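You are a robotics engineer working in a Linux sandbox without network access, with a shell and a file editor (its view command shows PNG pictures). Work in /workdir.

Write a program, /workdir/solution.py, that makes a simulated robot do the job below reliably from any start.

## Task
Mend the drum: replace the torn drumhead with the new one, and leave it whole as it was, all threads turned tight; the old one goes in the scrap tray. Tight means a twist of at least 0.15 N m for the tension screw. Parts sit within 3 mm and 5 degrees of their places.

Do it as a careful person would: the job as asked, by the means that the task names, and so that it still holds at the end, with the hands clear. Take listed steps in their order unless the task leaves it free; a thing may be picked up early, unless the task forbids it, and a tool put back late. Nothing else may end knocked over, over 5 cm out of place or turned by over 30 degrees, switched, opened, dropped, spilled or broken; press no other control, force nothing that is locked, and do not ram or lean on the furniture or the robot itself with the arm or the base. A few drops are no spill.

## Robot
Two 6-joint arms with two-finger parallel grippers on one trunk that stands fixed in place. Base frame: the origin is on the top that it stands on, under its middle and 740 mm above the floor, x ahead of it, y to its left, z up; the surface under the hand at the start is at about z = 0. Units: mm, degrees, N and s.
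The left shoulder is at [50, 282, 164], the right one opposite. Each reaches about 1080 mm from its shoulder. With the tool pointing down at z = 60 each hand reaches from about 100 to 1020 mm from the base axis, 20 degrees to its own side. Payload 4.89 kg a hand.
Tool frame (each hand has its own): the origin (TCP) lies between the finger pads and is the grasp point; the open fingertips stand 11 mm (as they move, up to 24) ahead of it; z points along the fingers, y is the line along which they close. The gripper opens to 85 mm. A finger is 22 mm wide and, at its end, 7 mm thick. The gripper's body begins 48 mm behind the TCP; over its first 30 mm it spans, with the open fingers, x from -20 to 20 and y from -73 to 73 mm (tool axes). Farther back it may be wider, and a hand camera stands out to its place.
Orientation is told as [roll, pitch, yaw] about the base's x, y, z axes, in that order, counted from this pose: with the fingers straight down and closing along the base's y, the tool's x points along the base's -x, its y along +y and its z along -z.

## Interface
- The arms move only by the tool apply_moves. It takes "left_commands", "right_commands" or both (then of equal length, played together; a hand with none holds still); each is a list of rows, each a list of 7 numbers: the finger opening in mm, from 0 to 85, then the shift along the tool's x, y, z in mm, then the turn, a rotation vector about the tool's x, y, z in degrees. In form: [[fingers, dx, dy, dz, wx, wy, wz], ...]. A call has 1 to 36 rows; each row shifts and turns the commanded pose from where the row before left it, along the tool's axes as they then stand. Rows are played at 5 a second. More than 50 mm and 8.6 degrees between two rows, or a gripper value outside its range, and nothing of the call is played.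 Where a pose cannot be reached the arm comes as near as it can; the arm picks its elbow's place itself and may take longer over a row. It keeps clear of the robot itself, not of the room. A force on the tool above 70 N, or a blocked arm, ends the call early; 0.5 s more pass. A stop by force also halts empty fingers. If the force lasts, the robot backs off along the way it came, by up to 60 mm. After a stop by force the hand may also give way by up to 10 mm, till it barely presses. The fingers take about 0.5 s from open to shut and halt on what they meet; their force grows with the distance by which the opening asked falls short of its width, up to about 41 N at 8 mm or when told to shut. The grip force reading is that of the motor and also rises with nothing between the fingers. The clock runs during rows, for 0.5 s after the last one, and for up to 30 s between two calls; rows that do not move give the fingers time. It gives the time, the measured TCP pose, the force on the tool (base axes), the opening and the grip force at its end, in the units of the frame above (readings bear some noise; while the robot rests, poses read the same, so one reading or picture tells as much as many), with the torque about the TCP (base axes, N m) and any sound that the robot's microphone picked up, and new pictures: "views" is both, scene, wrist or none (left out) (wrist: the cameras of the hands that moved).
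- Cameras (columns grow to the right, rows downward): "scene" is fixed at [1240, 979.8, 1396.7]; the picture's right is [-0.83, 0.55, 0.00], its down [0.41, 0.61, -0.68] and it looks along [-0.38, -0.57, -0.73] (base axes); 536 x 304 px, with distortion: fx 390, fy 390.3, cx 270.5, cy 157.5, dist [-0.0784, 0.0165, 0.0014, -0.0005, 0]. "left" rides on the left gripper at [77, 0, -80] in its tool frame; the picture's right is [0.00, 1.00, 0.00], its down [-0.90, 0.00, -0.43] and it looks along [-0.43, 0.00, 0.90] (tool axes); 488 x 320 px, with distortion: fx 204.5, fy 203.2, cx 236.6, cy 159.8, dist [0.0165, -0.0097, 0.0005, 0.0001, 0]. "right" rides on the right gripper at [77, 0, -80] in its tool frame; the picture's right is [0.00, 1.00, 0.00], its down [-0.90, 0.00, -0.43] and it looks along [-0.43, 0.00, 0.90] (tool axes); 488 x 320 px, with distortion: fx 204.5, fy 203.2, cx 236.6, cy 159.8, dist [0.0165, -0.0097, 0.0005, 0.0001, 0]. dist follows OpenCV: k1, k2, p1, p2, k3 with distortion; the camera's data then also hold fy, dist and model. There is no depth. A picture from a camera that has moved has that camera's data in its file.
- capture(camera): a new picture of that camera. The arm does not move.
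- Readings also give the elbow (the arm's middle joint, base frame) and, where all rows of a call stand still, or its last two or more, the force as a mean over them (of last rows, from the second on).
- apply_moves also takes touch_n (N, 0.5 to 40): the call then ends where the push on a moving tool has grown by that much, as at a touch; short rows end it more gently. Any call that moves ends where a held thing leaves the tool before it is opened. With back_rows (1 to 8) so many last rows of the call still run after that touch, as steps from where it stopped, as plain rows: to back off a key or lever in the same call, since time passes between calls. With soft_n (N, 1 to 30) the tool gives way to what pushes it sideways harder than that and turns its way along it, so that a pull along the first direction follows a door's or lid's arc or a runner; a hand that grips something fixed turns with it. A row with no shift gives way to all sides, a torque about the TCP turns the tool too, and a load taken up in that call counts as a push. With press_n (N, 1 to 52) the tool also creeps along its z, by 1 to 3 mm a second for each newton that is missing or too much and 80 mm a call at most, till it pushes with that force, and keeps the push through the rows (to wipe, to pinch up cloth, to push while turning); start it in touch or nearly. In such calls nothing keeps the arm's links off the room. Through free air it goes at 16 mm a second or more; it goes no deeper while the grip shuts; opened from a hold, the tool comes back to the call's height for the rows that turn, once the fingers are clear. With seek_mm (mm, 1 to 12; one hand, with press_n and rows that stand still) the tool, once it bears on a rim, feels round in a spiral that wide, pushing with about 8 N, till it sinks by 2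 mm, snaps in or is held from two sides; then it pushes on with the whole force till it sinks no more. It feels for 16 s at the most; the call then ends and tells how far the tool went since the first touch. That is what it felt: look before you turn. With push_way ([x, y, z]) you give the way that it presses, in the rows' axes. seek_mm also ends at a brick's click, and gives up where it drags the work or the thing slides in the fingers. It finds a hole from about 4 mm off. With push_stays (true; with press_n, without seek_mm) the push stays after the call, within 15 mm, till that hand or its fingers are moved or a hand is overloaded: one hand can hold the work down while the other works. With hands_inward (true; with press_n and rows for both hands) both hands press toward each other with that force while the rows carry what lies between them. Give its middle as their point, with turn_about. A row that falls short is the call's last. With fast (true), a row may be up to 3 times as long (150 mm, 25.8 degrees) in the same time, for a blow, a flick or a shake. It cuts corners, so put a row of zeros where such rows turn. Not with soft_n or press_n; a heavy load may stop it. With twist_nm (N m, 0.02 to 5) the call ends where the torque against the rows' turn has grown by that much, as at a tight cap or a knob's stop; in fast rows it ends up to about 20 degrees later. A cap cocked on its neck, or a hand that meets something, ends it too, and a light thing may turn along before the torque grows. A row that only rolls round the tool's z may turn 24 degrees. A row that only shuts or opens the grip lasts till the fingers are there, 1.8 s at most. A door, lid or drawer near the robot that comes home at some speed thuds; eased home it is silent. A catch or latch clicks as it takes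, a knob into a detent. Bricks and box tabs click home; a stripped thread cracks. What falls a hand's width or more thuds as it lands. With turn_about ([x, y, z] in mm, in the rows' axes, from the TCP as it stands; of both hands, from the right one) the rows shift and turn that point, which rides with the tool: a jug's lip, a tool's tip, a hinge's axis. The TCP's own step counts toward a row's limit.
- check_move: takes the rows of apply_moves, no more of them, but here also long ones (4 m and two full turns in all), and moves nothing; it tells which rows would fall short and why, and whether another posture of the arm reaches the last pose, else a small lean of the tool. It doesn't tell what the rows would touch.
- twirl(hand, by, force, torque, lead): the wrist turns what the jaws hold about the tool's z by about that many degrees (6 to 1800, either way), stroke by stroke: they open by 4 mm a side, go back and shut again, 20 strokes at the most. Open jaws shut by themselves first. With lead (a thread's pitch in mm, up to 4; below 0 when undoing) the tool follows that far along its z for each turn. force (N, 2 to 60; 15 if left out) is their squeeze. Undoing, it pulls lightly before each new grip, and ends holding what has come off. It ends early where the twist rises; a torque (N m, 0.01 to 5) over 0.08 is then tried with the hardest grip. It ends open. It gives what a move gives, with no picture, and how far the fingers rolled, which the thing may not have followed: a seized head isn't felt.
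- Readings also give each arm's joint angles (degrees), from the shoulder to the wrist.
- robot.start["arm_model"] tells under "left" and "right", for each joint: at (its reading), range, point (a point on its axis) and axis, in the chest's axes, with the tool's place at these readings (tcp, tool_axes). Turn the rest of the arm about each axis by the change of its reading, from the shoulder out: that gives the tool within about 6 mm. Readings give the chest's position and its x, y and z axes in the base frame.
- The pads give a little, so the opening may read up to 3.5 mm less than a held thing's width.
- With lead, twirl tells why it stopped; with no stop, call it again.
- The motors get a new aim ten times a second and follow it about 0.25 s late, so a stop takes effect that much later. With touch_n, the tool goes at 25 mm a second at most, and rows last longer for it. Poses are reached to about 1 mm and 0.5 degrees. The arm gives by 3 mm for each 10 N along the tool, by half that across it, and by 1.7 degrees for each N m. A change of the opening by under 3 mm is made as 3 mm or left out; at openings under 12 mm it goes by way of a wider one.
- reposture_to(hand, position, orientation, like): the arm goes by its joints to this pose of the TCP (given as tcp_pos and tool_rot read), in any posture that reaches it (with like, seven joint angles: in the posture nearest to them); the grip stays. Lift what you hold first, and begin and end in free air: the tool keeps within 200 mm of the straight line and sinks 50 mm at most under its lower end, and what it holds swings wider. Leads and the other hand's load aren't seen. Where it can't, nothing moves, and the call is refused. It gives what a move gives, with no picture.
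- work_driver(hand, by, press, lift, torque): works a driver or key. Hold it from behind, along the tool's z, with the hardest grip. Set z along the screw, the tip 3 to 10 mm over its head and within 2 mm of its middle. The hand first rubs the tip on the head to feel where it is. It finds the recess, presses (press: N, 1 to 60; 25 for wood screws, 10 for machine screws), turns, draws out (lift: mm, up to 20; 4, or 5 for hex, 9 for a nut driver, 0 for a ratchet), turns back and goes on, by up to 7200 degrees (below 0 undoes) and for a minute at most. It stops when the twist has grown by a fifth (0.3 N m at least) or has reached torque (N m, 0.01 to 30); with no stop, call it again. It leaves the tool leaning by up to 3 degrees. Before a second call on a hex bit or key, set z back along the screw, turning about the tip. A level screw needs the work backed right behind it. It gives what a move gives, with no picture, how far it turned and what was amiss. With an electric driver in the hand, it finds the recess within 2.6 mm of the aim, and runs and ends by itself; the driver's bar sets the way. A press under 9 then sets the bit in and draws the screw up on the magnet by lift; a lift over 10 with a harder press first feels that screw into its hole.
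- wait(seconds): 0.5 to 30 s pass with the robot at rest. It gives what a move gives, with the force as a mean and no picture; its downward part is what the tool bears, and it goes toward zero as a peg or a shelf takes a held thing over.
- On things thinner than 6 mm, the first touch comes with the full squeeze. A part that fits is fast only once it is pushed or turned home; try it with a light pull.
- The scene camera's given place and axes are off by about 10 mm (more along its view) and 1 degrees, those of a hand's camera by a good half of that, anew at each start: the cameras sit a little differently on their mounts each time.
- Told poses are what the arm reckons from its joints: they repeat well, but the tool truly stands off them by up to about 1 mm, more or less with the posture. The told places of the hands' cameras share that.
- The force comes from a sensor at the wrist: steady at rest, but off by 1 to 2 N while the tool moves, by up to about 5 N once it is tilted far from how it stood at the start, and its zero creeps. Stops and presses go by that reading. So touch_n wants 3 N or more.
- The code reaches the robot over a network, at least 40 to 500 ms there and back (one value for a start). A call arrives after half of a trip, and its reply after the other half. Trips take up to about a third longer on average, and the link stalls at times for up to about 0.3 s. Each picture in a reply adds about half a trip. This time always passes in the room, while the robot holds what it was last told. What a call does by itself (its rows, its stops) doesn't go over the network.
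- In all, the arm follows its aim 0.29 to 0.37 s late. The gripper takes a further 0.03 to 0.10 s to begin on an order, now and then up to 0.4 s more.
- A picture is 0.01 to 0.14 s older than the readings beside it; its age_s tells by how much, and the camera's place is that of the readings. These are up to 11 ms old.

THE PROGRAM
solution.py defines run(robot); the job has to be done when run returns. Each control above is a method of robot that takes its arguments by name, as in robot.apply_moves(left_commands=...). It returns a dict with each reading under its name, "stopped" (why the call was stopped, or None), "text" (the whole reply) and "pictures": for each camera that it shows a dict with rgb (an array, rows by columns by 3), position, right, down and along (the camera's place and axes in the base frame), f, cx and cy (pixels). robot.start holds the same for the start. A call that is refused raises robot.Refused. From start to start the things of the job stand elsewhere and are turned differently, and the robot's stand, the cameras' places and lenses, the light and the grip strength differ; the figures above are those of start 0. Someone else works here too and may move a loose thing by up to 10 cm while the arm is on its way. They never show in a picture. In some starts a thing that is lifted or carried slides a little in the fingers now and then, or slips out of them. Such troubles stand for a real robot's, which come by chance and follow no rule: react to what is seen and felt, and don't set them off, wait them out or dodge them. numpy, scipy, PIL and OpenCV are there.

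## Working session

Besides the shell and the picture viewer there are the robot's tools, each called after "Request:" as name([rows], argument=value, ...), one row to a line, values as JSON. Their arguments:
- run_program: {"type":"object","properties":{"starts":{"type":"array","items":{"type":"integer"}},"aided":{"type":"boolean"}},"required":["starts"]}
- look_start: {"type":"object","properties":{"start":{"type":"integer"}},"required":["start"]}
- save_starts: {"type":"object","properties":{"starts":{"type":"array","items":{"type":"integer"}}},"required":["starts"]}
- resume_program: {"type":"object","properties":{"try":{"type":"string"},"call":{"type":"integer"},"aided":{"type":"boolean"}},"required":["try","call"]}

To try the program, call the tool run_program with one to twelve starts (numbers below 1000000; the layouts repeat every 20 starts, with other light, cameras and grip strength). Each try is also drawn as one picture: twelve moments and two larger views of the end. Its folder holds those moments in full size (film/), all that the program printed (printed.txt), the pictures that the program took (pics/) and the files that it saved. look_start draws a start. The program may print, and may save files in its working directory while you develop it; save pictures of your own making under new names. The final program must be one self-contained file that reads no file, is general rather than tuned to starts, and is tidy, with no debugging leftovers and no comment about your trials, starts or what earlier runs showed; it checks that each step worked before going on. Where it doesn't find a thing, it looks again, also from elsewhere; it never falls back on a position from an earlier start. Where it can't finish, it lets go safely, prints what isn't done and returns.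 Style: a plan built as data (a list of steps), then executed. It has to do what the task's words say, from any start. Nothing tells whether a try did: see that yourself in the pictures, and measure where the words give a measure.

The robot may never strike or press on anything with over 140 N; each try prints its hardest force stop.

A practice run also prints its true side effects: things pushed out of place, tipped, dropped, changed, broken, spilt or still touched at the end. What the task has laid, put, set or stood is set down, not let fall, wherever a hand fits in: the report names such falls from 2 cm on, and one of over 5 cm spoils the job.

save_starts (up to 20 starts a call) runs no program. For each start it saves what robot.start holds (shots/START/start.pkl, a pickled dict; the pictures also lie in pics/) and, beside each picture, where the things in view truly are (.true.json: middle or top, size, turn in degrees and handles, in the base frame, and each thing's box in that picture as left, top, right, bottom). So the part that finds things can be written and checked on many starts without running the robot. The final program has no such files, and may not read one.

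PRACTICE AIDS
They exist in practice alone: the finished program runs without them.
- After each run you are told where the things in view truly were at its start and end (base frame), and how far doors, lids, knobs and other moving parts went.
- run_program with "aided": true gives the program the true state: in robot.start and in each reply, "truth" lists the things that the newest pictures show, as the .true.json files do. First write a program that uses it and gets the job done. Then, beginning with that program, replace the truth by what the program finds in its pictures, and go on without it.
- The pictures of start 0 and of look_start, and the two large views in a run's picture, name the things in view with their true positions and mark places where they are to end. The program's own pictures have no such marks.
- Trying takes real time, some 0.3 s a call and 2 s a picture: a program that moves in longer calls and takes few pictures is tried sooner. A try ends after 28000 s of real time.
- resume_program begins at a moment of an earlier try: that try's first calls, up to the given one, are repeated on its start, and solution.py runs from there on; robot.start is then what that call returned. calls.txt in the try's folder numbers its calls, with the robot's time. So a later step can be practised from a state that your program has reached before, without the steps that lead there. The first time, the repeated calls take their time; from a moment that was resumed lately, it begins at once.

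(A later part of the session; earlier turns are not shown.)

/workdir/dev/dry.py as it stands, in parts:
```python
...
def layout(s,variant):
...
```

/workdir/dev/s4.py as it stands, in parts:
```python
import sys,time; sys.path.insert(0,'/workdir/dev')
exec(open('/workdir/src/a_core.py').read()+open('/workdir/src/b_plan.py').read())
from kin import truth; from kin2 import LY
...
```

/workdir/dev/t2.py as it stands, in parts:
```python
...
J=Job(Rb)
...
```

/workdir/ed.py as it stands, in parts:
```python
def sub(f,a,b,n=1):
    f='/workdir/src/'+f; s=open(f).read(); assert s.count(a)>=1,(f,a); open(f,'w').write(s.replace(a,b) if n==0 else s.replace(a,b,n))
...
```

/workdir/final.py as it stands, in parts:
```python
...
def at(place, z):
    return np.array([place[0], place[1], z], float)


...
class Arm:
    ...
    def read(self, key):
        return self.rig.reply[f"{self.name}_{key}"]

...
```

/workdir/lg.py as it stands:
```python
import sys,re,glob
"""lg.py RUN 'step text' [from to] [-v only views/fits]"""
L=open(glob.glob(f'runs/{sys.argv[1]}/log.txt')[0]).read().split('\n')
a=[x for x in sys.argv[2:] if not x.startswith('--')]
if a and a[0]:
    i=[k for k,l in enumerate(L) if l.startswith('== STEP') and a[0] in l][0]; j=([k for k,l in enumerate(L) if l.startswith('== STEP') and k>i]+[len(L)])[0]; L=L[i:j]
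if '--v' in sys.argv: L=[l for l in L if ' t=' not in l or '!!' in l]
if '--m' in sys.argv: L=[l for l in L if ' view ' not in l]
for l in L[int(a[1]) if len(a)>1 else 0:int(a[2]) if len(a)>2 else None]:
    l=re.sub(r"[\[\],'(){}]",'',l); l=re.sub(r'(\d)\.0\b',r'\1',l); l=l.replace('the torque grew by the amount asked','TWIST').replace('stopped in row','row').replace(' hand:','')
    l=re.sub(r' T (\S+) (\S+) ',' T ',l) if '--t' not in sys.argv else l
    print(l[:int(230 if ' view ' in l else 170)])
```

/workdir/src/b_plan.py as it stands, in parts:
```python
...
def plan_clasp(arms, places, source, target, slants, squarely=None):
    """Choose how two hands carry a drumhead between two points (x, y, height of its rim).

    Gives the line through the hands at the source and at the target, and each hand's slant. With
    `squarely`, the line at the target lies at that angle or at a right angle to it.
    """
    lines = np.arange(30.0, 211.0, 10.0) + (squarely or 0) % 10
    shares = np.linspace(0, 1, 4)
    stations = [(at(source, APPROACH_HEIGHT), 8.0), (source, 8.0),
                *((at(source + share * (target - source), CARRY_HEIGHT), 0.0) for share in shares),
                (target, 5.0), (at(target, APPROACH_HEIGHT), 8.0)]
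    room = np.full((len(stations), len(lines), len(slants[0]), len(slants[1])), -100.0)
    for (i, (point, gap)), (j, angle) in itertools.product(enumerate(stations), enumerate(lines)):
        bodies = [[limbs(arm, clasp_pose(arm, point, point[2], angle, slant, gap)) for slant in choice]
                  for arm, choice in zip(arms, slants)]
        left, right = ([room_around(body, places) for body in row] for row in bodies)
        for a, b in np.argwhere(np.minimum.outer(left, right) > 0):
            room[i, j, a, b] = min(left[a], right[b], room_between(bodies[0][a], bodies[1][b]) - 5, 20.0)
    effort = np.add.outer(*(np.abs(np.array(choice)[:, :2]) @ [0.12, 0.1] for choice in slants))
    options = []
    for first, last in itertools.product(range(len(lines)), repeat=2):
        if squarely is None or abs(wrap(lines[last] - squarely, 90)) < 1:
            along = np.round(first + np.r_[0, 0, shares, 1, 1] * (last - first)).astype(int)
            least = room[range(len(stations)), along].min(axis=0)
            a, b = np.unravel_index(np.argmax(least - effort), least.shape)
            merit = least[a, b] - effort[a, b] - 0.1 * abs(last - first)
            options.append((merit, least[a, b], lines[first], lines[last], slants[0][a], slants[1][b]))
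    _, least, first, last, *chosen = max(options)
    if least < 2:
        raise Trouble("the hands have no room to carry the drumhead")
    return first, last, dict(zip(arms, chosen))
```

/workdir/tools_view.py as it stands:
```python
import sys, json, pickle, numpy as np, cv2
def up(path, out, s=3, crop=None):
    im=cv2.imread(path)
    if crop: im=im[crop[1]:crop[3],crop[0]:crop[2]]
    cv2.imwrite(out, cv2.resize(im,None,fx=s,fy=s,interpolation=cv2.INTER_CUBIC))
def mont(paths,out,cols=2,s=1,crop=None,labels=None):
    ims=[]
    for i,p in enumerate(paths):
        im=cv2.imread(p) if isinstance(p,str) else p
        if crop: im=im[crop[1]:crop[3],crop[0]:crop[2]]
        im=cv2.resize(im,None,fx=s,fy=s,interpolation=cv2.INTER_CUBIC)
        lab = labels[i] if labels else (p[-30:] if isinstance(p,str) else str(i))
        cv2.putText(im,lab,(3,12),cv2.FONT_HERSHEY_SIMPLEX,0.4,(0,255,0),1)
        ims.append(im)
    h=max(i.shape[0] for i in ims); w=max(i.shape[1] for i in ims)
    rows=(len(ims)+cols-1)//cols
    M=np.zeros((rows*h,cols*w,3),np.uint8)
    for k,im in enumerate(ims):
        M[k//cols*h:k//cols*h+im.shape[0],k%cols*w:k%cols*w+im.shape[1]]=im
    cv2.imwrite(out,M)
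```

```bash
cd /workdir; cat src/e_bench.py; cat src/dev.py; cat mk.sh res.py ed.py; cat dev/t9.py dev/dry.py
```

```text
# ---------------------------------------------------------------- getting about and looking

TRAVEL_HEIGHT = 230.0
CAMERA_OUT, CAMERA_UP = 77.0, 80.0
GUARD = 5.0
LOAD_MARGIN = 35.0
AGREES = {"drum": 0.48, "new head": 0.65, "stand": 0.5, "tray": 0.62, "hoop": 0.48, "old head": 0.5}


class Bench(Rig):
    """The robot together with what it has seen of the table."""

    def __init__(self, robot):
        super().__init__(robot)
        self.places = {}
        self.mounts = {arm: np.zeros(6) for arm in self.arms}

    def room(self, arm, p, load=None, other_at=None):
        """The least gap that an arm at a pose and its load (points in the tool's axes) leave to anything."""
        other = self.other(arm)
        body, beside = limbs(arm, p), limbs(other, other.home if other_at is None else other_at)
        gaps = [room_around(body, self.places), room_between(body, beside)]
        if load is not None and body is not None:
            carried = np.c_[p[:3] + load @ axes(p).T, np.full(len(load), LOAD_MARGIN)]
            gaps += [off_leaflet(carried[:, :3], self.places["leaflet"]).min() - 15,
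                     room_between(carried, beside), room_between(carried, body[UPPER_ARM])]
        return min(gaps)

    def aloft(self, arm, p):
        """The pose at travelling height over a pose, or a little lower where the arm has more room there."""
        choices = [raised(p, max(p[2], TRAVEL_HEIGHT - less)) for less in (0, 15, 30)]
        return max(choices, key=lambda choice: min(self.room(arm, choice), 12.0))

    def way(self, arm, start, end, load=None, other_at=None):
        """The corners of a clear way from above one pose to above another, or None."""
        def room(*corners):
            poses = [p for a, b in zip(corners, corners[1:]) for p in between(a, b, 45.0, 20.0)]
            return min(self.room(arm, p, load, other_at) for p in poses)

        start, end = self.aloft(arm, start), self.aloft(arm, end)
        enough = min(15.0, room(start, start), room(end, end)) - 2
        middle = (start + end) / 2
        back = np.r_[heading(bearing(arm.base - middle[:3])), 0, 0, 0]
        detours = ((80, 0), (0, -80), (60, 80), (80, -80), (150, 80), (150, 180))
        ways = [[start, end]] + [[start, raised(middle + pull * back, middle[2] + rise), end] for rise, pull in detours]
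        rooms = []
        for corners in ways:
            rooms.append(room(*corners))
            if rooms[-1] >= enough:
                break
        return ways[np.argmax(rooms)] if max(rooms) >= 0 else None

    def travel(self, arm, target, grip=None):
        """Take a hand up and across until it stands over a target, clear of all that is on the table."""
        way = self.way(arm, arm.aim, target, arm.load, self.other(arm).aim)
        if way is None:
            raise Trouble(f"the {arm.name} arm has no clear way")
        if grip is not None and arm.aim[2] < way[0][2] - 1:
            arm.go(way[0])
        if not arm.go(*way, grip=grip):
            raise Trouble(f"the {arm.name} arm was stopped on its way")
        arm.trust_readings()

    def stow(self, arm):
        if np.abs(arm.aim - arm.home).max() > 20:
            self.travel(arm, arm.home)

    def approach(self, arm, target, grip=None):
        """Travel to a target and come down to it, stopping at any touch."""
        self.travel(arm, target, grip)
        if not arm.go(target, touch_n=GUARD):
            raise Trouble(f"the {arm.name} hand met something on its way down")
        arm.settle(target)

    def view(self, arm):
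        return View(self.robot.capture(camera=arm.name)["pictures"][arm.name], self.mounts[arm])

    def look(self, arm, point, height, yaw=None):
        """A picture from about that height with a point in the middle of what the fingers leave free."""
        yaw = arm.aim[5] if yaw is None else yaw
        ahead = CAMERA_OUT - (height + CAMERA_UP - point[2]) * np.tan(np.radians(10))
        back = bearing(arm.base - point)
        shifts = [np.zeros(3)] + [far * heading(back + angle) for far in (30, 70, 130) for angle in (0, 180, 90, -90)]
        for shift, turn in itertools.product(shifts, (0, 45, -45, 90, -90, 135, -135, 180)):
            viewpoint = arm.fit(pose(at(point, height) + ahead * heading(yaw + turn) + shift, yaw + turn))
            if self.room(arm, viewpoint, arm.load) > 12 and self.way(arm, arm.aim, viewpoint, arm.load):
                self.travel(arm, viewpoint)
                return self.view(arm)
        raise Trouble(f"the {arm.name} hand cannot get a view")

    def find(self, arm, name, shape, yaw=None):
        """Measure where a thing is, looking from higher up and from other sides if need be. Gives the picture."""
        top = shape.points[:, 2].max()
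        span = np.linalg.norm(shape.points[:, :2], axis=1).max()
        yaw = arm.aim[5] if yaw is None else yaw
        misses = 0
        for _ in range(7):
            known = self.places[name]
            height = max(TRAVEL_HEIGHT, top + 2.4 * span - CAMERA_UP) + 120 * (misses % 2)
            view = self.look(arm, at(known, top), height, yaw + 70 * (misses // 2))
            fit = search(view, shape, known, 150)
            if merit(fit) < AGREES[name]:
                misses += 1
                continue
            self.places[name], misses = fit[2], 0
            if apart(fit[2], known) < 20 and view.picture["position"][2] < height + CAMERA_UP + 20:
                return view
        raise Trouble(f"the {name} was not found")

# ---- development hooks
import pickle, time, traceback
TRUTH={}
class Spy:
    def __init__(s,robot):
        s.r=robot; s.start=robot.start; s.Refused=robot.Refused; s.n=0; s.last=robot.start; s.note(robot.start); s.log=open('log.txt','w'); s.k=0
    def note(s,r):
        new={}
        for t in r.get('truth') or []:
            if 'centre' in t: new.setdefault(t['name'],[]).append(t)
        TRUTH.update(new)
    def say(s,*a): print(*a,file=s.log,flush=True)
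    def apply_moves(s,**k):
        L=s.last=s.r.apply_moves(**k); s.n+=1
        ex=[l.replace('the force on the tool changed by as much as was asked','TOUCH').split('; the commanded')[0][:200] for l in L['text'].split('\n') if not l.startswith(('left_','right_','chest','time')) and 'joints allow' not in l and 'so far' not in l]
        for h in('left','right'):
            if h+'_commands' in k:
                s.say(f"#{s.n} t={L['time_s']} {h[0]}",L[h+'_tcp_pos'],L[h+'_tool_rot'],'F',L.get(h+'_mean force',L[h+'_contact_force']),'T',L[h+'_torque'],'o',L[h+'_opening'],L[h+'_grasp_force'],{a:b for a,b in k.items() if 'commands' not in a} or '',*[('!! ' if 'TOUCH' not in e and 'torque grew' not in e else '')+e for e in ex])
        return L
    def capture(s,camera):
        r=s.r.capture(camera=camera); s.n+=1; s.note(r); s.pic=r
        return r
def r1(a): return np.round(np.asarray(a,float),1).tolist()
_view=Bench.view
def view(self,arm):
    v=_view(self,arm); S=self.robot; name=f'v{S.n:04d}{arm.name[0]}'
    state={k:getattr(self,k,None) for k in('screws','hole_of','hoop','old_head','new_head','places','hold')}
    pickle.dump(dict(pic=v.picture,truth=S.pic.get('truth'),mount=v.mount.copy(),state=state,aim=arm.aim,pose=arm.pose,step=getattr(S,'step','')),open(name+'.pkl','wb'))
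    S.say(f'#{S.n} view',name,[(t['name'].split()[-1][-4:] if 'head' not in t['name'] else t['name'][:3],t['centre'],t['yaw'],t['tilt']) for t in S.pic.get('truth') or [] if 'centre' in t and 'leaf' not in t['name'] and t['name']!='drumhead stand'])
    return v
Bench.view=view
_search=search
def search(view,shape,near,reach,lift=0.0):
    f=_search(view,shape,near,reach,lift)
    if reach in(8,10,150): SPY.say('   fit',reach,round(f[0],2),round(f[1],2),r1(f[2]),'was',r1(near))
    return f
_pin=pinpoint
def pinpoint(view,shape,near,lift=0.0):
    f=_pin(view,shape,near,lift); SPY.say('   pin',len(shape.points),round(f[0],2),r1(f[1][:2]),'off',r1(f[1][:2]-near[:2])); return f
_cal=calibrate
def calibrate(views,marks,starts):
    r=_cal(views,marks,starts); SPY.say('   calibrated',round(r,2),r1(views[0].mount),len(starts)); return r
_pc=plan_clasp
def plan_clasp(*a,**k):
    r=_pc(*a,**k); SPY.say('   clasp',r[0],r[1],list(r[2].values())); return r
_attempt=attempt
def attempt(job,name,action,*a):
    S=job.robot; S.step=name; S.say('== STEP',name,'call',S.n,{k:r1(v) for k,v in job.places.items()} if 'reach' in name else '')
    pickle.dump(dict(n=S.n,state={k:(getattr(v,'name',v) if k=='holder' else v) for k,v in job.__dict__.items() if k not in('robot','reply','left','right','arms','mounts')},mounts=[job.mounts[x] for x in job.arms]),open('state_'+name.replace(' ','_')+'.pkl','wb'))
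    def act(job,*a):
        try: action(job,*a)
        except Exception as e: S.say('!! TROUBLE',repr(e)); raise
    return _attempt(job,name,act,*a)
_run=run
def run(robot):
    global SPY
    SPY=Spy(robot); t0=time.process_time()
    try: _run(SPY)
    except Exception: traceback.print_exc(); SPY.say('!! CRASH',traceback.format_exc())
    print('time',SPY.last['time_s'],'calls',SPY.n,'cpu',round(time.process_time()-t0))
#!/bin/sh
cd /workdir; cat src/[a-z]_*.py > final.py; cat final.py "$@" > solution.py; python -c "import solution"
"""res.py RUN 'step' [experiment.py]: build solution.py that goes on from that step; prints the call number"""
import sys,glob,pickle,base64,subprocess,numpy as np
run,step=sys.argv[1:3]
f=glob.glob(f'runs/{run}/state_*{step.replace(" ","_")}*.pkl'); assert len(f)==1,f
d=pickle.load(open(f[0],'rb')); name=f[0].split('state_')[1][:-4].replace('_',' ')
def plain(x):
    if isinstance(x,np.ndarray): return f'np.array({x.tolist()})'
    if isinstance(x,dict): return '{'+','.join(f'{k!r}:{plain(v)}' for k,v in x.items())+'}'
    if isinstance(x,(tuple,list)): return '('+''.join(plain(v)+',' for v in x)+')'
    if isinstance(x,np.generic): return repr(x.item())
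    return repr(x)
open('v/resume.py','w').write(f'''
_init=Job.__init__
def init(self,robot):
    _init(self,robot); self.__dict__.update({plain(d['state'])})
    self.holder=getattr(self,self.holder) if self.holder else None
    for a,m in zip(self.arms,{plain(d['mounts'])}): self.mounts[a][:]=m
    robot.n={d['n']}
Job.__init__=init
PLAN=PLAN[[s[0] for s in PLAN].index({name!r}):]
''')
subprocess.run(['./mk.sh','src/dev.py','v/resume.py',*sys.argv[3:]]); print('call',d['n'])
def sub(f,a,b,n=1):
    f='/workdir/src/'+f; s=open(f).read(); assert s.count(a)>=1,(f,a); open(f,'w').write(s.replace(a,b) if n==0 else s.replace(a,b,n))
def span(f,a,b,new):
    f='/workdir/src/'+f; s=open(f).read(); i=s.index(a); j=s.index(b,i); open(f,'w').write(s[:i]+new+s[j:])
from t2 import *
from dry import layout
for s,drum in ((7,[619,-109,41]),(8,None)):
  P=layout(s,0)
  if drum: P['drum']=np.array(drum,float)
  print(s,P)
  for name,pt,gap in (('src',at(P['new head'],31),8),('src hi',at(P['new head'],178),8),('tgt',at(P['drum'],83),5),('tgt hi',at(P['drum'],178),8)):
    o=''
    for line in range(0,250,15):
      sl=list(itertools.product((0,10,-10,20,-20),(0,10,-10),(-180,)))
      bodies=[[limbs(arm,arm.fit(clasp_pose(arm,pt,pt[2],line,s,gap))) for s in sl] for arm in J.arms]
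      L,R=([room_around(b,P) for b in row] for row in bodies)
      b=[min(L[a],R[b],room_between(bodies[0][a],bodies[1][b])-5) for a in range(len(sl)) for b in range(len(sl)) if min(L[a],R[b])>0]
      o+=f' {line}:{max(L):.0f}/{max(R):.0f}/{max(b,default=-1):.0f}'
    print(name,o)
"""dry.py [n variants] [layouts..]: the whole plan with ideal seeing and feeling"""
import vis,sys,types,traceback
from vis import *
G=vis.__dict__
def layout(s,variant):
    rng=np.random.default_rng(1000*s+variant); P={n:tp(s,n) for n in TN}; P['leaflet']=np.array(LEAF[s],float)
    if variant:
        for n in TN: P[n]+=rng.normal(0,1.5,3)*[1,1,.3]
    if variant>1:
        for _ in range(200):
            n=rng.choice(list(TN)); q=P[n]+rng.uniform(30,100)*heading(rng.uniform(0,360))+[0,0,rng.uniform(-15,15)]
            g=gaps_on_table(q,P); g.pop(n); r={'drum':104,'new head':112,'tray':125,'stand':70}[n]
            if min(g.values())>r+8: P[n]=q; P['moved']=n; break
    return P
class FV:
    def __init__(s,arm): s.p=arm.aim[:3]+axes(arm.aim)@[77,0,-80]; s.picture={'position':s.p}; s.mount=np.zeros(6)
    def camera(s): return s.p,None
def dry(a):
    s,variant=a; P=layout(s,variant); moved=P.pop('moved',''); log=[]; worst={}
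    class R: start=Rb.start; Refused=KeyError
    J=Job(R); Arm_pose=Arm.pose; Arm.pose=property(lambda s:s.aim.copy()); step=['']; stats={'n':0}
    def play(self,paths,grips=None,**o):
        n=max(map(len,paths.values())); stats['n']+=1
        for arm,g in (grips or {}).items(): arm.grip=arm.grip if g is None else g
        for i in range(n):
            for arm,ps in paths.items(): arm.aim=np.array(ps[min(i,len(ps)-1)])
            if 'leaflet' in J.places and (i%3==0 or i==n-1):
                B={arm:limbs(arm,arm.aim) for arm in J.arms}
                for arm in paths:
                    r=J.room(arm,arm.aim,arm.load,J.other(arm).aim)
                    if r<worst.get(step[0],(5,))[0]: worst[step[0]]=(round(r),arm.name,np.round(arm.aim).tolist())
        return True
    Rig.play=play; Bench.view=lambda self,arm:FV(arm)
    def find(self,arm,name,shape,yaw=None):
        if name in P and name!='drum': self.places[name]=P[name].copy()
        G['search']=lambda v,sh,near,*a:(1,1,self.places[name].copy()); r=_find(self,arm,name,shape,yaw); G['search']=lambda v,sh,near,*a:(1,1,near); return r
    Bench.find=find
    def survey(self):
        self.together({arm: pose([540, -arm.side * 220, 420], 0) for arm in self.arms}); self.places.update({k:v.copy() for k,v in P.items()})
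        G['search']=lambda v,sh,near,*a:(1,1,near)
        for arm in (self.right,self.left): self.tune_camera(arm,[])
    G.update(refine=lambda v,sh,p,*a,**k:(np.array(p,float),0),match=lambda *a:(1,1),pinpoint=lambda v,sh,n,*a:(1,at(n,0)),clutter=lambda *a:0,calibrate=lambda *a:0)
    Arm.opening=property(lambda s:24 if 'screw' in step[0] else 4.8); Job.squeeze=lambda *a:8; Job.holds_fast=lambda *a:'put in' in step[0]
    tw=itertools.count(); Arm.twist=property(lambda s:0.2*next(tw)); Job.lower_hoop=lambda self,arm,z:(arm.go(raised(arm.aim,z+HOOP_GRIP)),0)[1]
    Job.turn=lambda self,arm,by,*a,**k:(arm.roll(arm.aim[5]+by),'tighten' not in step[0])[1]
    res='ok'
    for name,action,*args in PLAN:
        step[0]=name
        try: (survey if action is Job.survey else action)(J,*args)
        except Trouble as e:
            tb=traceback.extract_tb(e.__traceback__); res=f'FAIL {name}: {e} '+'>'.join(t.name for t in tb[1:])
            t=e.__traceback__
            while t.tb_next: t=t.tb_next
            loc=t.tb_frame.f_locals; res+=' '+str({k:np.round(loc[k]).tolist() for k in('start','end','point') if k in loc}); break
    Arm.pose=Arm_pose
    return f"{s}.{variant} {moved} {res} {'shift %d'%apart(J.drum_stood,J.drum_goal) if hasattr(J,'drum_goal') else ''} hoop {np.round(J.places.get('hoop',[0,0])[:2]).tolist()} {worst or ''}"
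_find=Bench.find
_sd=Job.slide_drum
def sd(self,goal):
    self.__dict__.setdefault('drum_goal',goal); _sd(self,goal)
Job.slide_drum=sd
LX={0:(200,0),1:(201,1),2:(200,0),3:(203,0),4:(198,2),5:(199,1),6:(200,-1),7:(198,-1),8:(205,0),9:(197,-1),10:(200,0),11:(199,-1),12:(197,-1),13:(200,0),14:(197,2),15:(200,0),16:(199,0),17:(207,0),18:(197,-1),19:(199,0)}
LEAF={s:(LX[s][0],LY[s],LX[s][1]) for s in range(20)}
if __name__=='__main__':
    vs=eval(sys.argv[1]); ls=list(map(int,sys.argv[2:])) or range(20)
    with ProcessPoolExecutor(2,max_tasks_per_child=None) as ex:
        for r in ex.map(dry,[(s,v) for v in vs for s in ls]): print(r,flush=True)
```

```bash
cd /workdir; ./mk.sh; cd dev; cat t2.py; cat vis.py | head -60; time python t9.py
```

```text
from vis import *
NAMES=sum([[n]*c for n,c in (('sho',3),('rim',3),('upper',21),('elbow',4),('fore',14),('w1',6),('w2',6),('hand',8),('cam',3),('body',4))],[])
def why(arm,p,P):
    b=limbs(arm,p)
    if b is None: return 'none'
    l=off_leaflet(b[:,:3],P['leaflet'])-b[:,3]; i=l.argmin(); return f'{NAMES[i]} {l[i]:.0f} at {np.round(b[i,:3])} all {room_around(b,P):.0f}'
J=Job(Rb)
if __name__=='__main__':
  v=load('024_start47/v0281r'); P=v.d['state']['places']; print(P)
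  rot=Rotation.from_euler('xyz',[-20.2,-9.7,13.3],degrees=True).as_matrix()@TOOL_DOWN; pl=J.left.fit(pose_from([323,-385.9,40.9],rot,0))
  rot=Rotation.from_euler('xyz',[-20.2,0,9.9],degrees=True).as_matrix()@TOOL_DOWN; pr=J.right.fit(pose_from([528.9,-348.6,49.1],rot,0))
  print(why(J.left,pl,P),'|',why(J.right,pr,P),room_between(limbs(J.left,pl),limbs(J.right,pr)))
  A,B=limbs(J.left,pl),limbs(J.right,pr); D=np.linalg.norm(A[:,None,:3]-B[:,:3],axis=2)-A[:,3:]-B[:,3]; i,j=np.unravel_index(D.argmin(),D.shape); print(NAMES[i],NAMES[j])
  P=load(sorted(glob.glob('/workdir/runs/024_start48/v0*.pkl'))[-1]).d['state']['places']; print(P)
  src=at(P['new head'],31)
  for line in range(0,240,15):
    sl=list(itertools.product((0,10,-10,20,-20,30,-30),(0,10,-10,20,-20),(-180,0)))
    best=[]
    bodies=[[limbs(arm,arm.fit(clasp_pose(arm,src,31,line,s,8))) for s in sl] for arm in J.arms]
    L,R=([room_around(b,P) for b in row] for row in bodies)
    o=[(min(L[a],R[b],room_between(bodies[0][a],bodies[1][b]),30)-.01*(np.abs(sl[a][:2]).sum()+np.abs(sl[b][:2]).sum()),sl[a],sl[b]) for a in range(len(sl)) for b in range(len(sl)) if min(L[a],R[b])>0]
    print(line,round(max(L)),round(max(R)),max(o) if o else '')
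import pickle,time,glob,sys,re
sys.path.insert(0,'/workdir')
from tools_view import mont
exec(''.join(open(f).read() for f in sorted(glob.glob('/workdir/src/[a-z]_*.py'))))
from kin import truth
from kin2 import LY
from concurrent.futures import ProcessPoolExecutor
np.set_printoptions(precision=2,suppress=True,linewidth=170)
def load(f,mount=None):
    d=pickle.load(open(f if f.endswith('.pkl') else '/workdir/runs/'+f+'.pkl','rb')); v=View(d['pic'],d.get('mount',np.zeros(6)) if mount is None else mount); v.truth=d.get('truth'); v.d=d; return v
def tru(v,name):
    t=[t for t in v.truth if t['name']==name and 'centre' in t][0]; return np.array([*t['centre'][:2],t['yaw']],float)
TN={'drum':('small drum',45),'new head':('new drumhead',0),'stand':('screw stand',-90),'tray':('scrap tray',0)}
def tp(s,n):
    t=truth(s%20)[TN[n][0]]; return np.array([*t['centre'][:2],t['yaw']+TN[n][1]],float)
def draw(v,shapes,s=3):
    im=cv2.resize(v.picture['rgb'][...,::-1],None,fx=s,fy=s,interpolation=cv2.INTER_CUBIC)
    for sh in shapes:
        for u,ok in zip(v.project(sh.points),v.sees(sh)):
            if ok and abs(u).max()<2000: cv2.circle(im,tuple(np.round((u+.5)*s-.5).astype(int)),1,(0,255,0),-1)
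    return im
STARTS=[1,3,5,6,8,9,10,11,13,17,18,19]
class Rb: start=pickle.load(open('/workdir/shots/0/start.pkl','rb'))
7 {'drum': array([ 619., -109.,   41.]), 'new head': array([ 427., -371.,  100.]), 'stand': array([465.,  14.,  17.]), 'tray': array([457., 230.,  96.]), 'leaflet': array([ 198., -111.,   -1.])}
src  0:22/-14/-1 15:40/11/11 30:48/-6/-1 45:51/-13/-1 60:59/-12/-1 75:88/-20/-1 90:98/-23/-1 105:98/-24/-1 120:90/-20/-1 135:73/-16/-1 150:57/-10/-1 165:36/-4/-1 180:49/2/2 195:64/8/8 210:62/16/6 225:60/25/5 240:46/35/2
src hi  0:57/-14/-1 15:79/11/11 30:96/-6/-1 45:114/-13/-1 60:131/-12/-1 75:147/-12/-1 90:148/-13/-1 105:149/-14/-1 120:147/-14/-1 135:132/-4/-1 150:115/6/6 165:108/15/12 180:101/24/24 195:105/34/19 210:113/43/19 225:94/54/6 240:72/67/-5
tgt  0:42/41/34 15:42/20/20 30:42/36/36 45:42/31/31 60:42/31/31 75:42/26/26 90:42/20/20 105:42/14/14 120:42/5/5 135:42/-1/-1 150:42/-5/-1 165:42/-6/-1 180:42/-5/-1 195:42/1/1 210:42/8/2 225:42/15/6 240:42/20/0
tgt hi  0:98/75/75 15:107/55/37 30:115/64/64 45:115/64/64 60:122/55/55 75:126/48/48 90:129/40/40 105:136/30/30 120:136/21/21 135:136/13/13 150:136/8/8 165:136/5/5 180:136/6/6 195:132/13/10 210:126/21/9 225:125/29/13 240:115/37/4
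8 {'drum': array([ 585., -147.,  178.]), 'new head': array([ 409., -390.,   88.]), 'stand': array([560.,  13.,   1.]), 'tray': array([457., 214., 107.]), 'leaflet': array([ 205., -152.,    0.])}
src  0:37/-16/-1 15:51/5/5 30:44/-14/-1 45:35/-24/-1 60:41/-32/-1 75:68/-28/-1 90:81/-22/-1 105:79/-18/-1 120:75/-16/-1 135:62/-8/-1 150:33/-2/-1 165:11/4/-55 180:18/10/1 195:36/17/11 210:42/25/8 225:41/33/4 240:38/44/2
src hi  0:75/-16/-1 15:99/5/5 30:118/-14/-1 45:138/-16/-1 60:152/-32/-1 75:150/-26/-1 90:153/-18/-1 105:148/-17/-1 120:142/-16/-1 135:123/-5/-1 150:105/6/6 165:84/15/12 180:75/24/24 195:87/38/22 210:98/51/12 225:102/58/9 240:72/62/-12
tgt  0:42/42/34 15:42/-100/-1 30:42/42/41 45:42/41/41 60:42/35/34 75:42/31/31 90:42/31/31 105:42/25/25 120:42/19/19 135:42/13/13 150:42/11/11 165:42/10/10 180:42/13/13 195:42/20/12 210:42/22/17 225:42/27/17 240:42/31/11
tgt hi  0:124/93/92 15:126/40/40 30:126/74/74 45:133/75/75 60:137/70/70 75:137/63/63 90:137/54/54 105:137/44/44 120:137/34/34 135:137/27/27 150:137/23/23 165:137/22/22 180:137/26/26 195:137/34/25 210:137/42/25 225:131/49/24 240:126/56/10
real	0m3.281s
user	0m3.437s
sys	0m0.044s
```

```bash
cd /workdir; python - <<'E'
from ed import *
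sub('b_plan.py','lines = np.arange(30.0, 211.0, 10.0) + (squarely or 0) % 10','lines = np.arange(0.0, 241.0, 7.5) + (squarely or 0) % 7.5')
sub('b_plan.py','np.minimum.outer(left, right) > 0','np.minimum.outer(left, right) > -5')
sub('b_plan.py','if least < 2:','if least < -3:')
E
./mk.sh; cd dev; cat > t10.py <<'E'
from t2 import *
from dry import layout
import vis
src=open('/workdir/src/b_plan.py').read()
i=src.index('def plan_clasp'); exec(src[i:].replace('return first, last, dict(zip(arms, chosen))','return first,last,chosen,round(least)').replace('if least < -3','if False'),vis.__dict__)
def one(a):
    s,v=a; P=layout(s,v); m=P.pop('moved','')
    if s==7: P['drum']=np.array([619,-109,41.])
    t=time.process_time()
    sl=list(itertools.product((0,10,-10,20,-20),(0,10,-10),(-180,)))
    return s,v,m,vis.plan_clasp(J.arms,P,at(P['new head'],31),at(P['drum'],83),[sl]*2),round(time.process_time()-t,1)
with ProcessPoolExecutor(2) as ex:
    for r in ex.map(one,[(s,v) for s in range(20) for v in (0,1)]): print(r)
E
time python t10.py
```

```text
(0, 0, '', (np.float64(15.0), np.float64(37.5), [(-10, 0, -180), (-10, 0, -180)], 20), 8.7)
(0, 1, '', (np.float64(30.0), np.float64(45.0), [(0, 0, -180), (-10, -10, -180)], 20), 8.9)
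(1, 0, '', (np.float64(22.5), np.float64(37.5), [(0, -10, -180), (0, 0, -180)], 9), 7.0)
(1, 1, '', (np.float64(75.0), np.float64(67.5), [(0, 0, -180), (0, -10, -180)], 9), 6.9)
(2, 0, '', (np.float64(22.5), np.float64(45.0), [(0, 0, -180), (-10, -10, -180)], 20), 8.4)
(2, 1, '', (np.float64(22.5), np.float64(45.0), [(0, 0, -180), (-10, -10, -180)], 20), 8.4)
(3, 0, '', (np.float64(45.0), np.float64(52.5), [(0, 0, -180), (-10, -10, -180)], 20), 9.0)
(3, 1, '', (np.float64(45.0), np.float64(52.5), [(0, 0, -180), (-10, -10, -180)], 20), 9.0)
(4, 0, '', (np.float64(15.0), np.float64(37.5), [(-10, 0, -180), (-10, -10, -180)], 20), 9.1)
(4, 1, '', (np.float64(15.0), np.float64(37.5), [(-10, 0, -180), (-10, -10, -180)], 20), 9.0)
(5, 0, '', (np.float64(142.5), np.float64(142.5), [(0, 0, -180), (0, 0, -180)], 20), 10.5)
(5, 1, '', (np.float64(142.5), np.float64(142.5), [(0, 0, -180), (0, 0, -180)], 20), 10.4)
(6, 0, '', (np.float64(37.5), np.float64(45.0), [(-10, 0, -180), (-10, -10, -180)], 20), 8.7)
(6, 1, '', (np.float64(37.5), np.float64(45.0), [(0, 0, -180), (-10, -10, -180)], 20), 8.7)
(7, 0, '', (np.float64(15.0), np.float64(52.5), [(-10, 0, -180), (-20, -10, -180)], 11), 6.3)
(7, 1, '', (np.float64(15.0), np.float64(52.5), [(-10, 0, -180), (-20, -10, -180)], 11), 6.3)
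(8, 0, '', (np.float64(210.0), np.float64(232.5), [(20, -10, -180), (0, 10, -180)], 5), 7.0)
(8, 1, '', (np.float64(15.0), np.float64(37.5), [(-10, 0, -180), (-20, -10, -180)], 7), 7.0)
(9, 0, '', (np.float64(112.5), np.float64(112.5), [(0, 0, -180), (0, 0, -180)], 20), 9.8)
(9, 1, '', (np.float64(112.5), np.float64(112.5), [(0, 0, -180), (0, 0, -180)], 20), 9.8)
(10, 0, '', (np.float64(120.0), np.float64(120.0), [(0, 0, -180), (0, 0, -180)], 20), 9.4)
(10, 1, '', (np.float64(127.5), np.float64(127.5), [(0, 0, -180), (0, 0, -180)], 20), 9.3)
(11, 0, '', (np.float64(30.0), np.float64(37.5), [(0, 0, -180), (0, -10, -180)], 20), 8.7)
(11, 1, '', (np.float64(30.0), np.float64(37.5), [(0, 0, -180), (0, -10, -180)], 20), 8.6)
(12, 0, '', (np.float64(30.0), np.float64(52.5), [(0, 0, -180), (-20, -10, -180)], 20), 7.7)
(12, 1, '', (np.float64(30.0), np.float64(52.5), [(0, 0, -180), (-20, -10, -180)], 20), 7.7)
(13, 0, '', (np.float64(15.0), np.float64(37.5), [(-10, 0, -180), (-10, -10, -180)], 20), 8.3)
(13, 1, '', (np.float64(30.0), np.float64(45.0), [(0, 0, -180), (-20, -10, -180)], 19), 8.3)
(14, 0, '', (np.float64(202.5), np.float64(217.5), [(20, 0, -180), (10, 10, -180)], 19), 9.0)
(14, 1, '', (np.float64(22.5), np.float64(45.0), [(-10, 0, -180), (-20, -10, -180)], 20), 9.1)
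(15, 0, '', (np.float64(15.0), np.float64(37.5), [(0, -10, -180), (-10, 0, -180)], 17), 9.1)
(15, 1, '', (np.float64(15.0), np.float64(37.5), [(0, -10, -180), (-10, 0, -180)], 16), 9.2)
(16, 0, '', (np.float64(22.5), np.float64(52.5), [(-10, 0, -180), (-20, -10, -180)], 20), 8.5)
(16, 1, '', (np.float64(30.0), np.float64(52.5), [(-10, 0, -180), (-20, -10, -180)], 20), 8.6)
(17, 0, '', (np.float64(30.0), np.float64(52.5), [(-10, 0, -180), (-20, -10, -180)], 20), 8.7)
(17, 1, '', (np.float64(37.5), np.float64(52.5), [(0, 0, -180), (-20, -10, -180)], 19), 8.6)
(18, 0, '', (np.float64(15.0), np.float64(52.5), [(-10, -10, -180), (-10, 0, -180)], 18), 6.4)
(18, 1, '', (np.float64(15.0), np.float64(52.5), [(-10, -10, -180), (-10, 0, -180)], 17), 6.3)
(19, 0, '', (np.float64(30.0), np.float64(45.0), [(0, 0, -180), (-10, -10, -180)], 20), 8.1)
(19, 1, '', (np.float64(30.0), np.float64(45.0), [(0, 0, -180), (-10, -10, -180)], 20), 7.9)
real	2m49.586s
user	5m37.055s
sys	0m0.087s
```

```bash
cd /workdir; ls dev; ls runs | tail -15; python lg.py 024_start34 'put in screw 3' | cut -c1-220 | head -60
```

```text
cam.py
dry.py
e1.py
e10.py
e11.py
e12.py
e13.py
e14.py
e15.py
e16.py
e2.py
e3.py
e4.py
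e5.py
e6.py
e7.py
e8.py
e9.py
kin.py
kin2.py
lib0.py
lib1.py
mounts.pkl
mounts2.pkl
p1.py
p2.py
p3.py
p4.py
p5.py
p6.py
p7.py
s1.py
s2.py
s3.py
s4.py
s5.py
scan.py
t1.py
t10.py
t2.py
t3.py
t4.py
t5.py
t6.py
t7.py
t8.py
t9.py
v1.py
v2.py
v3.py
v4.py
v5.py
v6.py
v7.py
vis.py
023_start27
023_start28
023_start29
024_start30
024_start31
024_start32
024_start33
024_start34
024_start35
024_start36
024_start37
024_start38
024_start39
024_start47
024_start48
== STEP put in screw 3 call 369 
#370 t=877.2 l 460.8 61.7 228.9 0.4 -0.2 -79.1 F 0 0.2 0.4 T -0.03 o 38.4 0.1 
#371 view v0371l drum 542 -81 50 51 0 new 543 -82 92 97 0 hoop 543 -83 102 51 0 crew 479 103 41 -75 2 crew 432 93 41 -64 2 crew 526 111 41 -65 2 crew 637 -72 94 -36 0 tor 460 270 14 52 0 tand 456 98 23 101 0 tray 461 266
   fit 150 0.74 1 455.7 97.8 11 was 454.7 97.3 10.8
#372 t=878.9 l 432.7 93 229.8 0.1 0.1 -79.2 F -0.2 0.5 0.7 T -0.01 o 38.4 0.1 
#373 t=885.6 l 432.7 93.1 83.8 0 0.3 -78.7 F -0.5 -0.1 1.1 T -0.02 o 38.4 0.1 touch_n: 5
#374 t=887 l 432.8 93.1 83.8 0 0.3 -78.7 F -0.42 -0.48 1.11 T -0.01 o 23.9 39.5 
#375 t=888.8 l 432.4 93 128.7 0 0.3 -78.7 F -0.6 -0.2 -0.8 T -0.03 o 23.9 39.8 
#376 t=891.2 l 541.6 -100.6 229.2 0 0.3 -78.7 F -1 -0.4 0.3 T -0.04 o 23.9 39.5 
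#377 view v0377l drum 542 -81 50 51 0 new 543 -82 92 97 0 hoop 543 -83 102 51 0 crew 480 103 41 -74 1 crew 542 -100 187 -64 1 crew 527 112 41 -66 2 crew 637 -72 94 -36 0 tor 460 270 14 52 0 tand 456 98 23 101 0 tray 461 
   pin 25 0.87 542.8 -102.4 off 1.2 -2.2
#378 t=893 l 545.5 -115.2 305.9 -0.3 0 -78.7 F -0.2 0 -0.1 T -0.04 o 23.9 39.7 
#379 view v0379l drum 542 -81 50 51 0 new 543 -82 92 97 0 hoop 543 -83 102 51 0 crew 480 103 41 -74 1 crew 545 -115 264 -64 2 crew 527 112 41 -66 2 crew 637 -72 94 -36 0 tor 460 270 14 52 0 tand 456 98 23 101 0
   fit 150 0.72 0.98 543.3 -82.7 6.4 was 539.1 -85.3 8
#380 t=899.6 l 449.8 -95.1 230.2 -0.2 -0.1 118.7 F -0.1 -0.1 0.3 T -0.02 o 23.9 40 
#381 t=902.1 l 450.1 -95 187.5 -0.2 -0.1 118.8 F -0.6 0 0.4 T -0.01 o 23.9 39.5 touch_n: 5
#382 t=903.5 l 450 -94.9 187.4 -0.2 -0.1 118.8 F -0.67 -0.13 0.26 T -0.01 o 23.9 39.6 
#383 t=906.5 l 449.9 -94.7 174.3 -0.2 -0.1 118.8 F -0.6 0.4 0.2 T -0.01 o 23.9 40.3 touch_n: 3.5 row 12 left TOUCH
#384 t=907.5 l 450 -94.8 177.9 -0.2 -0.1 118.8 F -0.5 0 0.3 T -0.03 o 23.9 40.1 
#385 t=908.5 l 451.7 -95.3 178.6 0.3 0 119.3 F -0.9 0.1 -0.3 T -0.04 o 23.9 39.9 
#386 t=909.5 l 451.8 -95.2 178.3 0.2 0.5 118.8 F -0.3 0.3 -0.3 T -0.03 o 23.9 40 
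#387 t=910.6 l 451.7 -95.3 178.2 -0.2 -0.1 118.8 F -0.8 0 -0.2 T -0.04 o 23.9 39.6 
#388 t=912.2 l 451.8 -95.5 174.8 -0.2 -0.1 118.8 F -0.4 0.3 1.4 T -0.04 o 23.9 38.8 touch_n: 3.5 row 5 left TOUCH
#389 t=913.2 l 451.8 -95.3 178.6 -0.2 -0.1 118.8 F -0.4 0 -0.3 T -0.03 o 23.9 39.4 
#390 t=914.2 l 451 -93.5 179 -0.2 -0.1 118.8 F -0.8 0.5 -0.1 T -0.04 o 23.9 39.4 
#391 t=916.2 l 450.7 -94.3 173.7 0 -0.1 118.8 F -2 0 0.5 T -0.04 o 23.9 40 touch_n: 3.5 row 7 left TOUCH
#392 t=917.2 l 450.9 -94 177.9 -0.2 -0.1 118.8 F -0.6 0.5 0 T -0.04 o 23.9 40.5 
#393 t=918.2 l 448.8 -93.4 177.8 -0.2 -0.1 118.8 F -0.4 0 0.4 T -0.04 o 23.9 39.4 
#394 t=921.6 l 449 -93.4 159.6 -0.2 -0.1 118.8 F -0.7 0 0.6 T -0.03 o 23.9 39.6 touch_n: 3.5
#395 t=922.6 l 449.3 -93.9 159.4 0.4 -0.1 118.8 F -1.4 0.7 0.8 T -0.02 o 23.9 40.5 
#396 t=923.6 l 448.9 -95.1 158.7 -0.1 0.2 118.8 F -0.6 0.4 0.2 T -0.03 o 23.9 40 
#397 t=926 l 449.1 -95.1 150.8 0 0.2 118.8 F -1 0.5 1 T -0.01 o 23.9 39.9 touch_n: 3.5 row 9 left TOUCH
#398 t=928.5 l 447.4 -95.9 150.8 -0.1 -0.1 58.7 F 0.3 0.2 3.9 T -0.01 o 23.9 39.8 press_n: 4
#399 t=930.1 l 447 -95.8 152.2 0 0.1 58.9 F -0.62 0 -0.07 T -0.02 o 23.9 40.2 
#400 t=931.7 l 446.8 -95.9 153.3 0 0.1 58.9 F -0.76 -0.13 -0.01 T -0.02 o 23.9 39.5 
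#401 t=933.3 l 446.9 -95.7 154.4 0 0.1 58.9 F -0.68 -0.34 -0.11 T -0.02 o 23.9 39.3 
#402 t=935.8 l 448.7 -94.9 156.2 0.1 0.1 119.4 F -0.2 -0.2 -0.5 T -0.05 o 23.9 39.8 
#403 t=936.8 l 450.2 -95.1 157.7 0.5 -0.1 119.3 F -4.1 -0.5 -1.1 T -0.02 o 23.9 39.7 
#404 t=937.8 l 450.1 -95.2 157.9 0.2 -0.2 119.2 F -6.6 -1.1 -0.7 T -0.03 o 23.9 40.4 
#405 t=938.8 l 451.1 -95 158.3 0.3 -0.2 119.2 F -7.5 -1.2 -0.5 T -0.02 o 23.9 39.9 
#406 t=940.2 l 451.4 -94.9 157.2 0.2 -0.5 119.2 F -4.9 -0.4 0.5 T -0.01 o 23.9 39.8 touch_n: 3.5 row 4 left TOUCH
#407 t=942.6 l 449 -94.5 154.9 -0.2 0.2 58.9 F -6.8 0.1 1.4 T 0 o 23.9 39.6 press_n: 4
#408 t=944.2 l 449 -94.5 156.8 -0.3 0.2 58.8 F -4.58 -0.03 -0.29 T -0.02 o 23.9 39.2 
#409 t=945.8 l 449 -94.1 157.6 -0.2 0.3 58.8 F -5.85 0.02 -0.64 T -0.02 o 23.9 40.1 
#410 t=948.3 l 450.9 -94.1 159.3 -0.1 0 118.9 F -6.1 -0.3 -0.5 T -0.02 o 23.9 39.8 
#411 t=949.3 l 450.7 -93.3 160.2 -0.2 0 119 F -5.6 -0.7 -1.2 T -0.01 o 23.9 40.1 
#412 t=950.3 l 450.8 -92.9 161.3 0 0 119 F -6.1 -0.8 -0.3 T -0.03 o 23.9 39.8 
#413 t=952.6 l 450.8 -92 153.2 -0.1 -0.1 119 F -3.6 0.3 -0.4 T 0 o 23.9 39.7 touch_n: 3.5 row 9 left TOUCH
#414 t=955 l 449 -93.1 150.2 -0.2 0.1 59.4 F -4.8 -0.5 1.5 T 0 o 23.9 40 press_n: 4
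#415 t=956.6 l 448.8 -93.3 152 -0.4 0.1 59.4 F -4.62 -0.37 -1.09 T -0.03 o 23.9 39.9 
#416 t=958.3 l 448.8 -93.4 153.4 -0.4 0.1 59.4 F -5.41 -0.35 -1.01 T -0.03 o 23.9 39.9 
#417 t=960.7 l 450.6 -92.7 154.5 -0.1 -0.2 118.9 F -4.8 -0.3 -1.3 T -0.04 o 23.9 39.6 
#418 t=961.7 l 450.4 -92.5 156.5 -0.2 0.3 119 F -1.2 0.7 -0.6 T -0.02 o 23.9 39.9 
#419 t=962.7 l 448.4 -93.2 156.7 -0.3 0.4 119 F -0.5 0.1 -0.3 T -0.04 o 23.9 39.2 
#420 t=963.7 l 448.4 -93.2 156.3 -0.2 -0.1 119.5 F 0 -0.3 -0.2 T -0.03 o 23.9 40.1 
#421 t=966.4 l 447.8 -92.8 146.1 -0.2 -0.1 119.5 F -1.2 0.3 1.1 T 0 o 23.9 39.5 touch_n: 3.5 row 10 left TOUCH
#422 t=968.8 l 446.5 -92.9 145.9 -0.1 0.1 59 F 0.2 0.4 3.7 T -0.02 o 23.9 39.9 press_n: 4
#423 t=970.2 l 446.5 -92.5 146.4 -0.1 0.1 59 F -5.28 3.57 9.99 T -0.03 o 23.9 39.6  !! row 4 left the force on the tool passed its limit at 70 N the readings are from aft
#424 t=971.8 l 446.2 -93 150.6 0 0.1 59 F -0.8 0.08 0.1 T -0.02 o 23.9 40 
#425 t=974.2 l 449.3 -92.8 152 -0.1 0.2 119 F 1.5 -1.9 -0.5 T -0.05 o 23.9 40.3 
```

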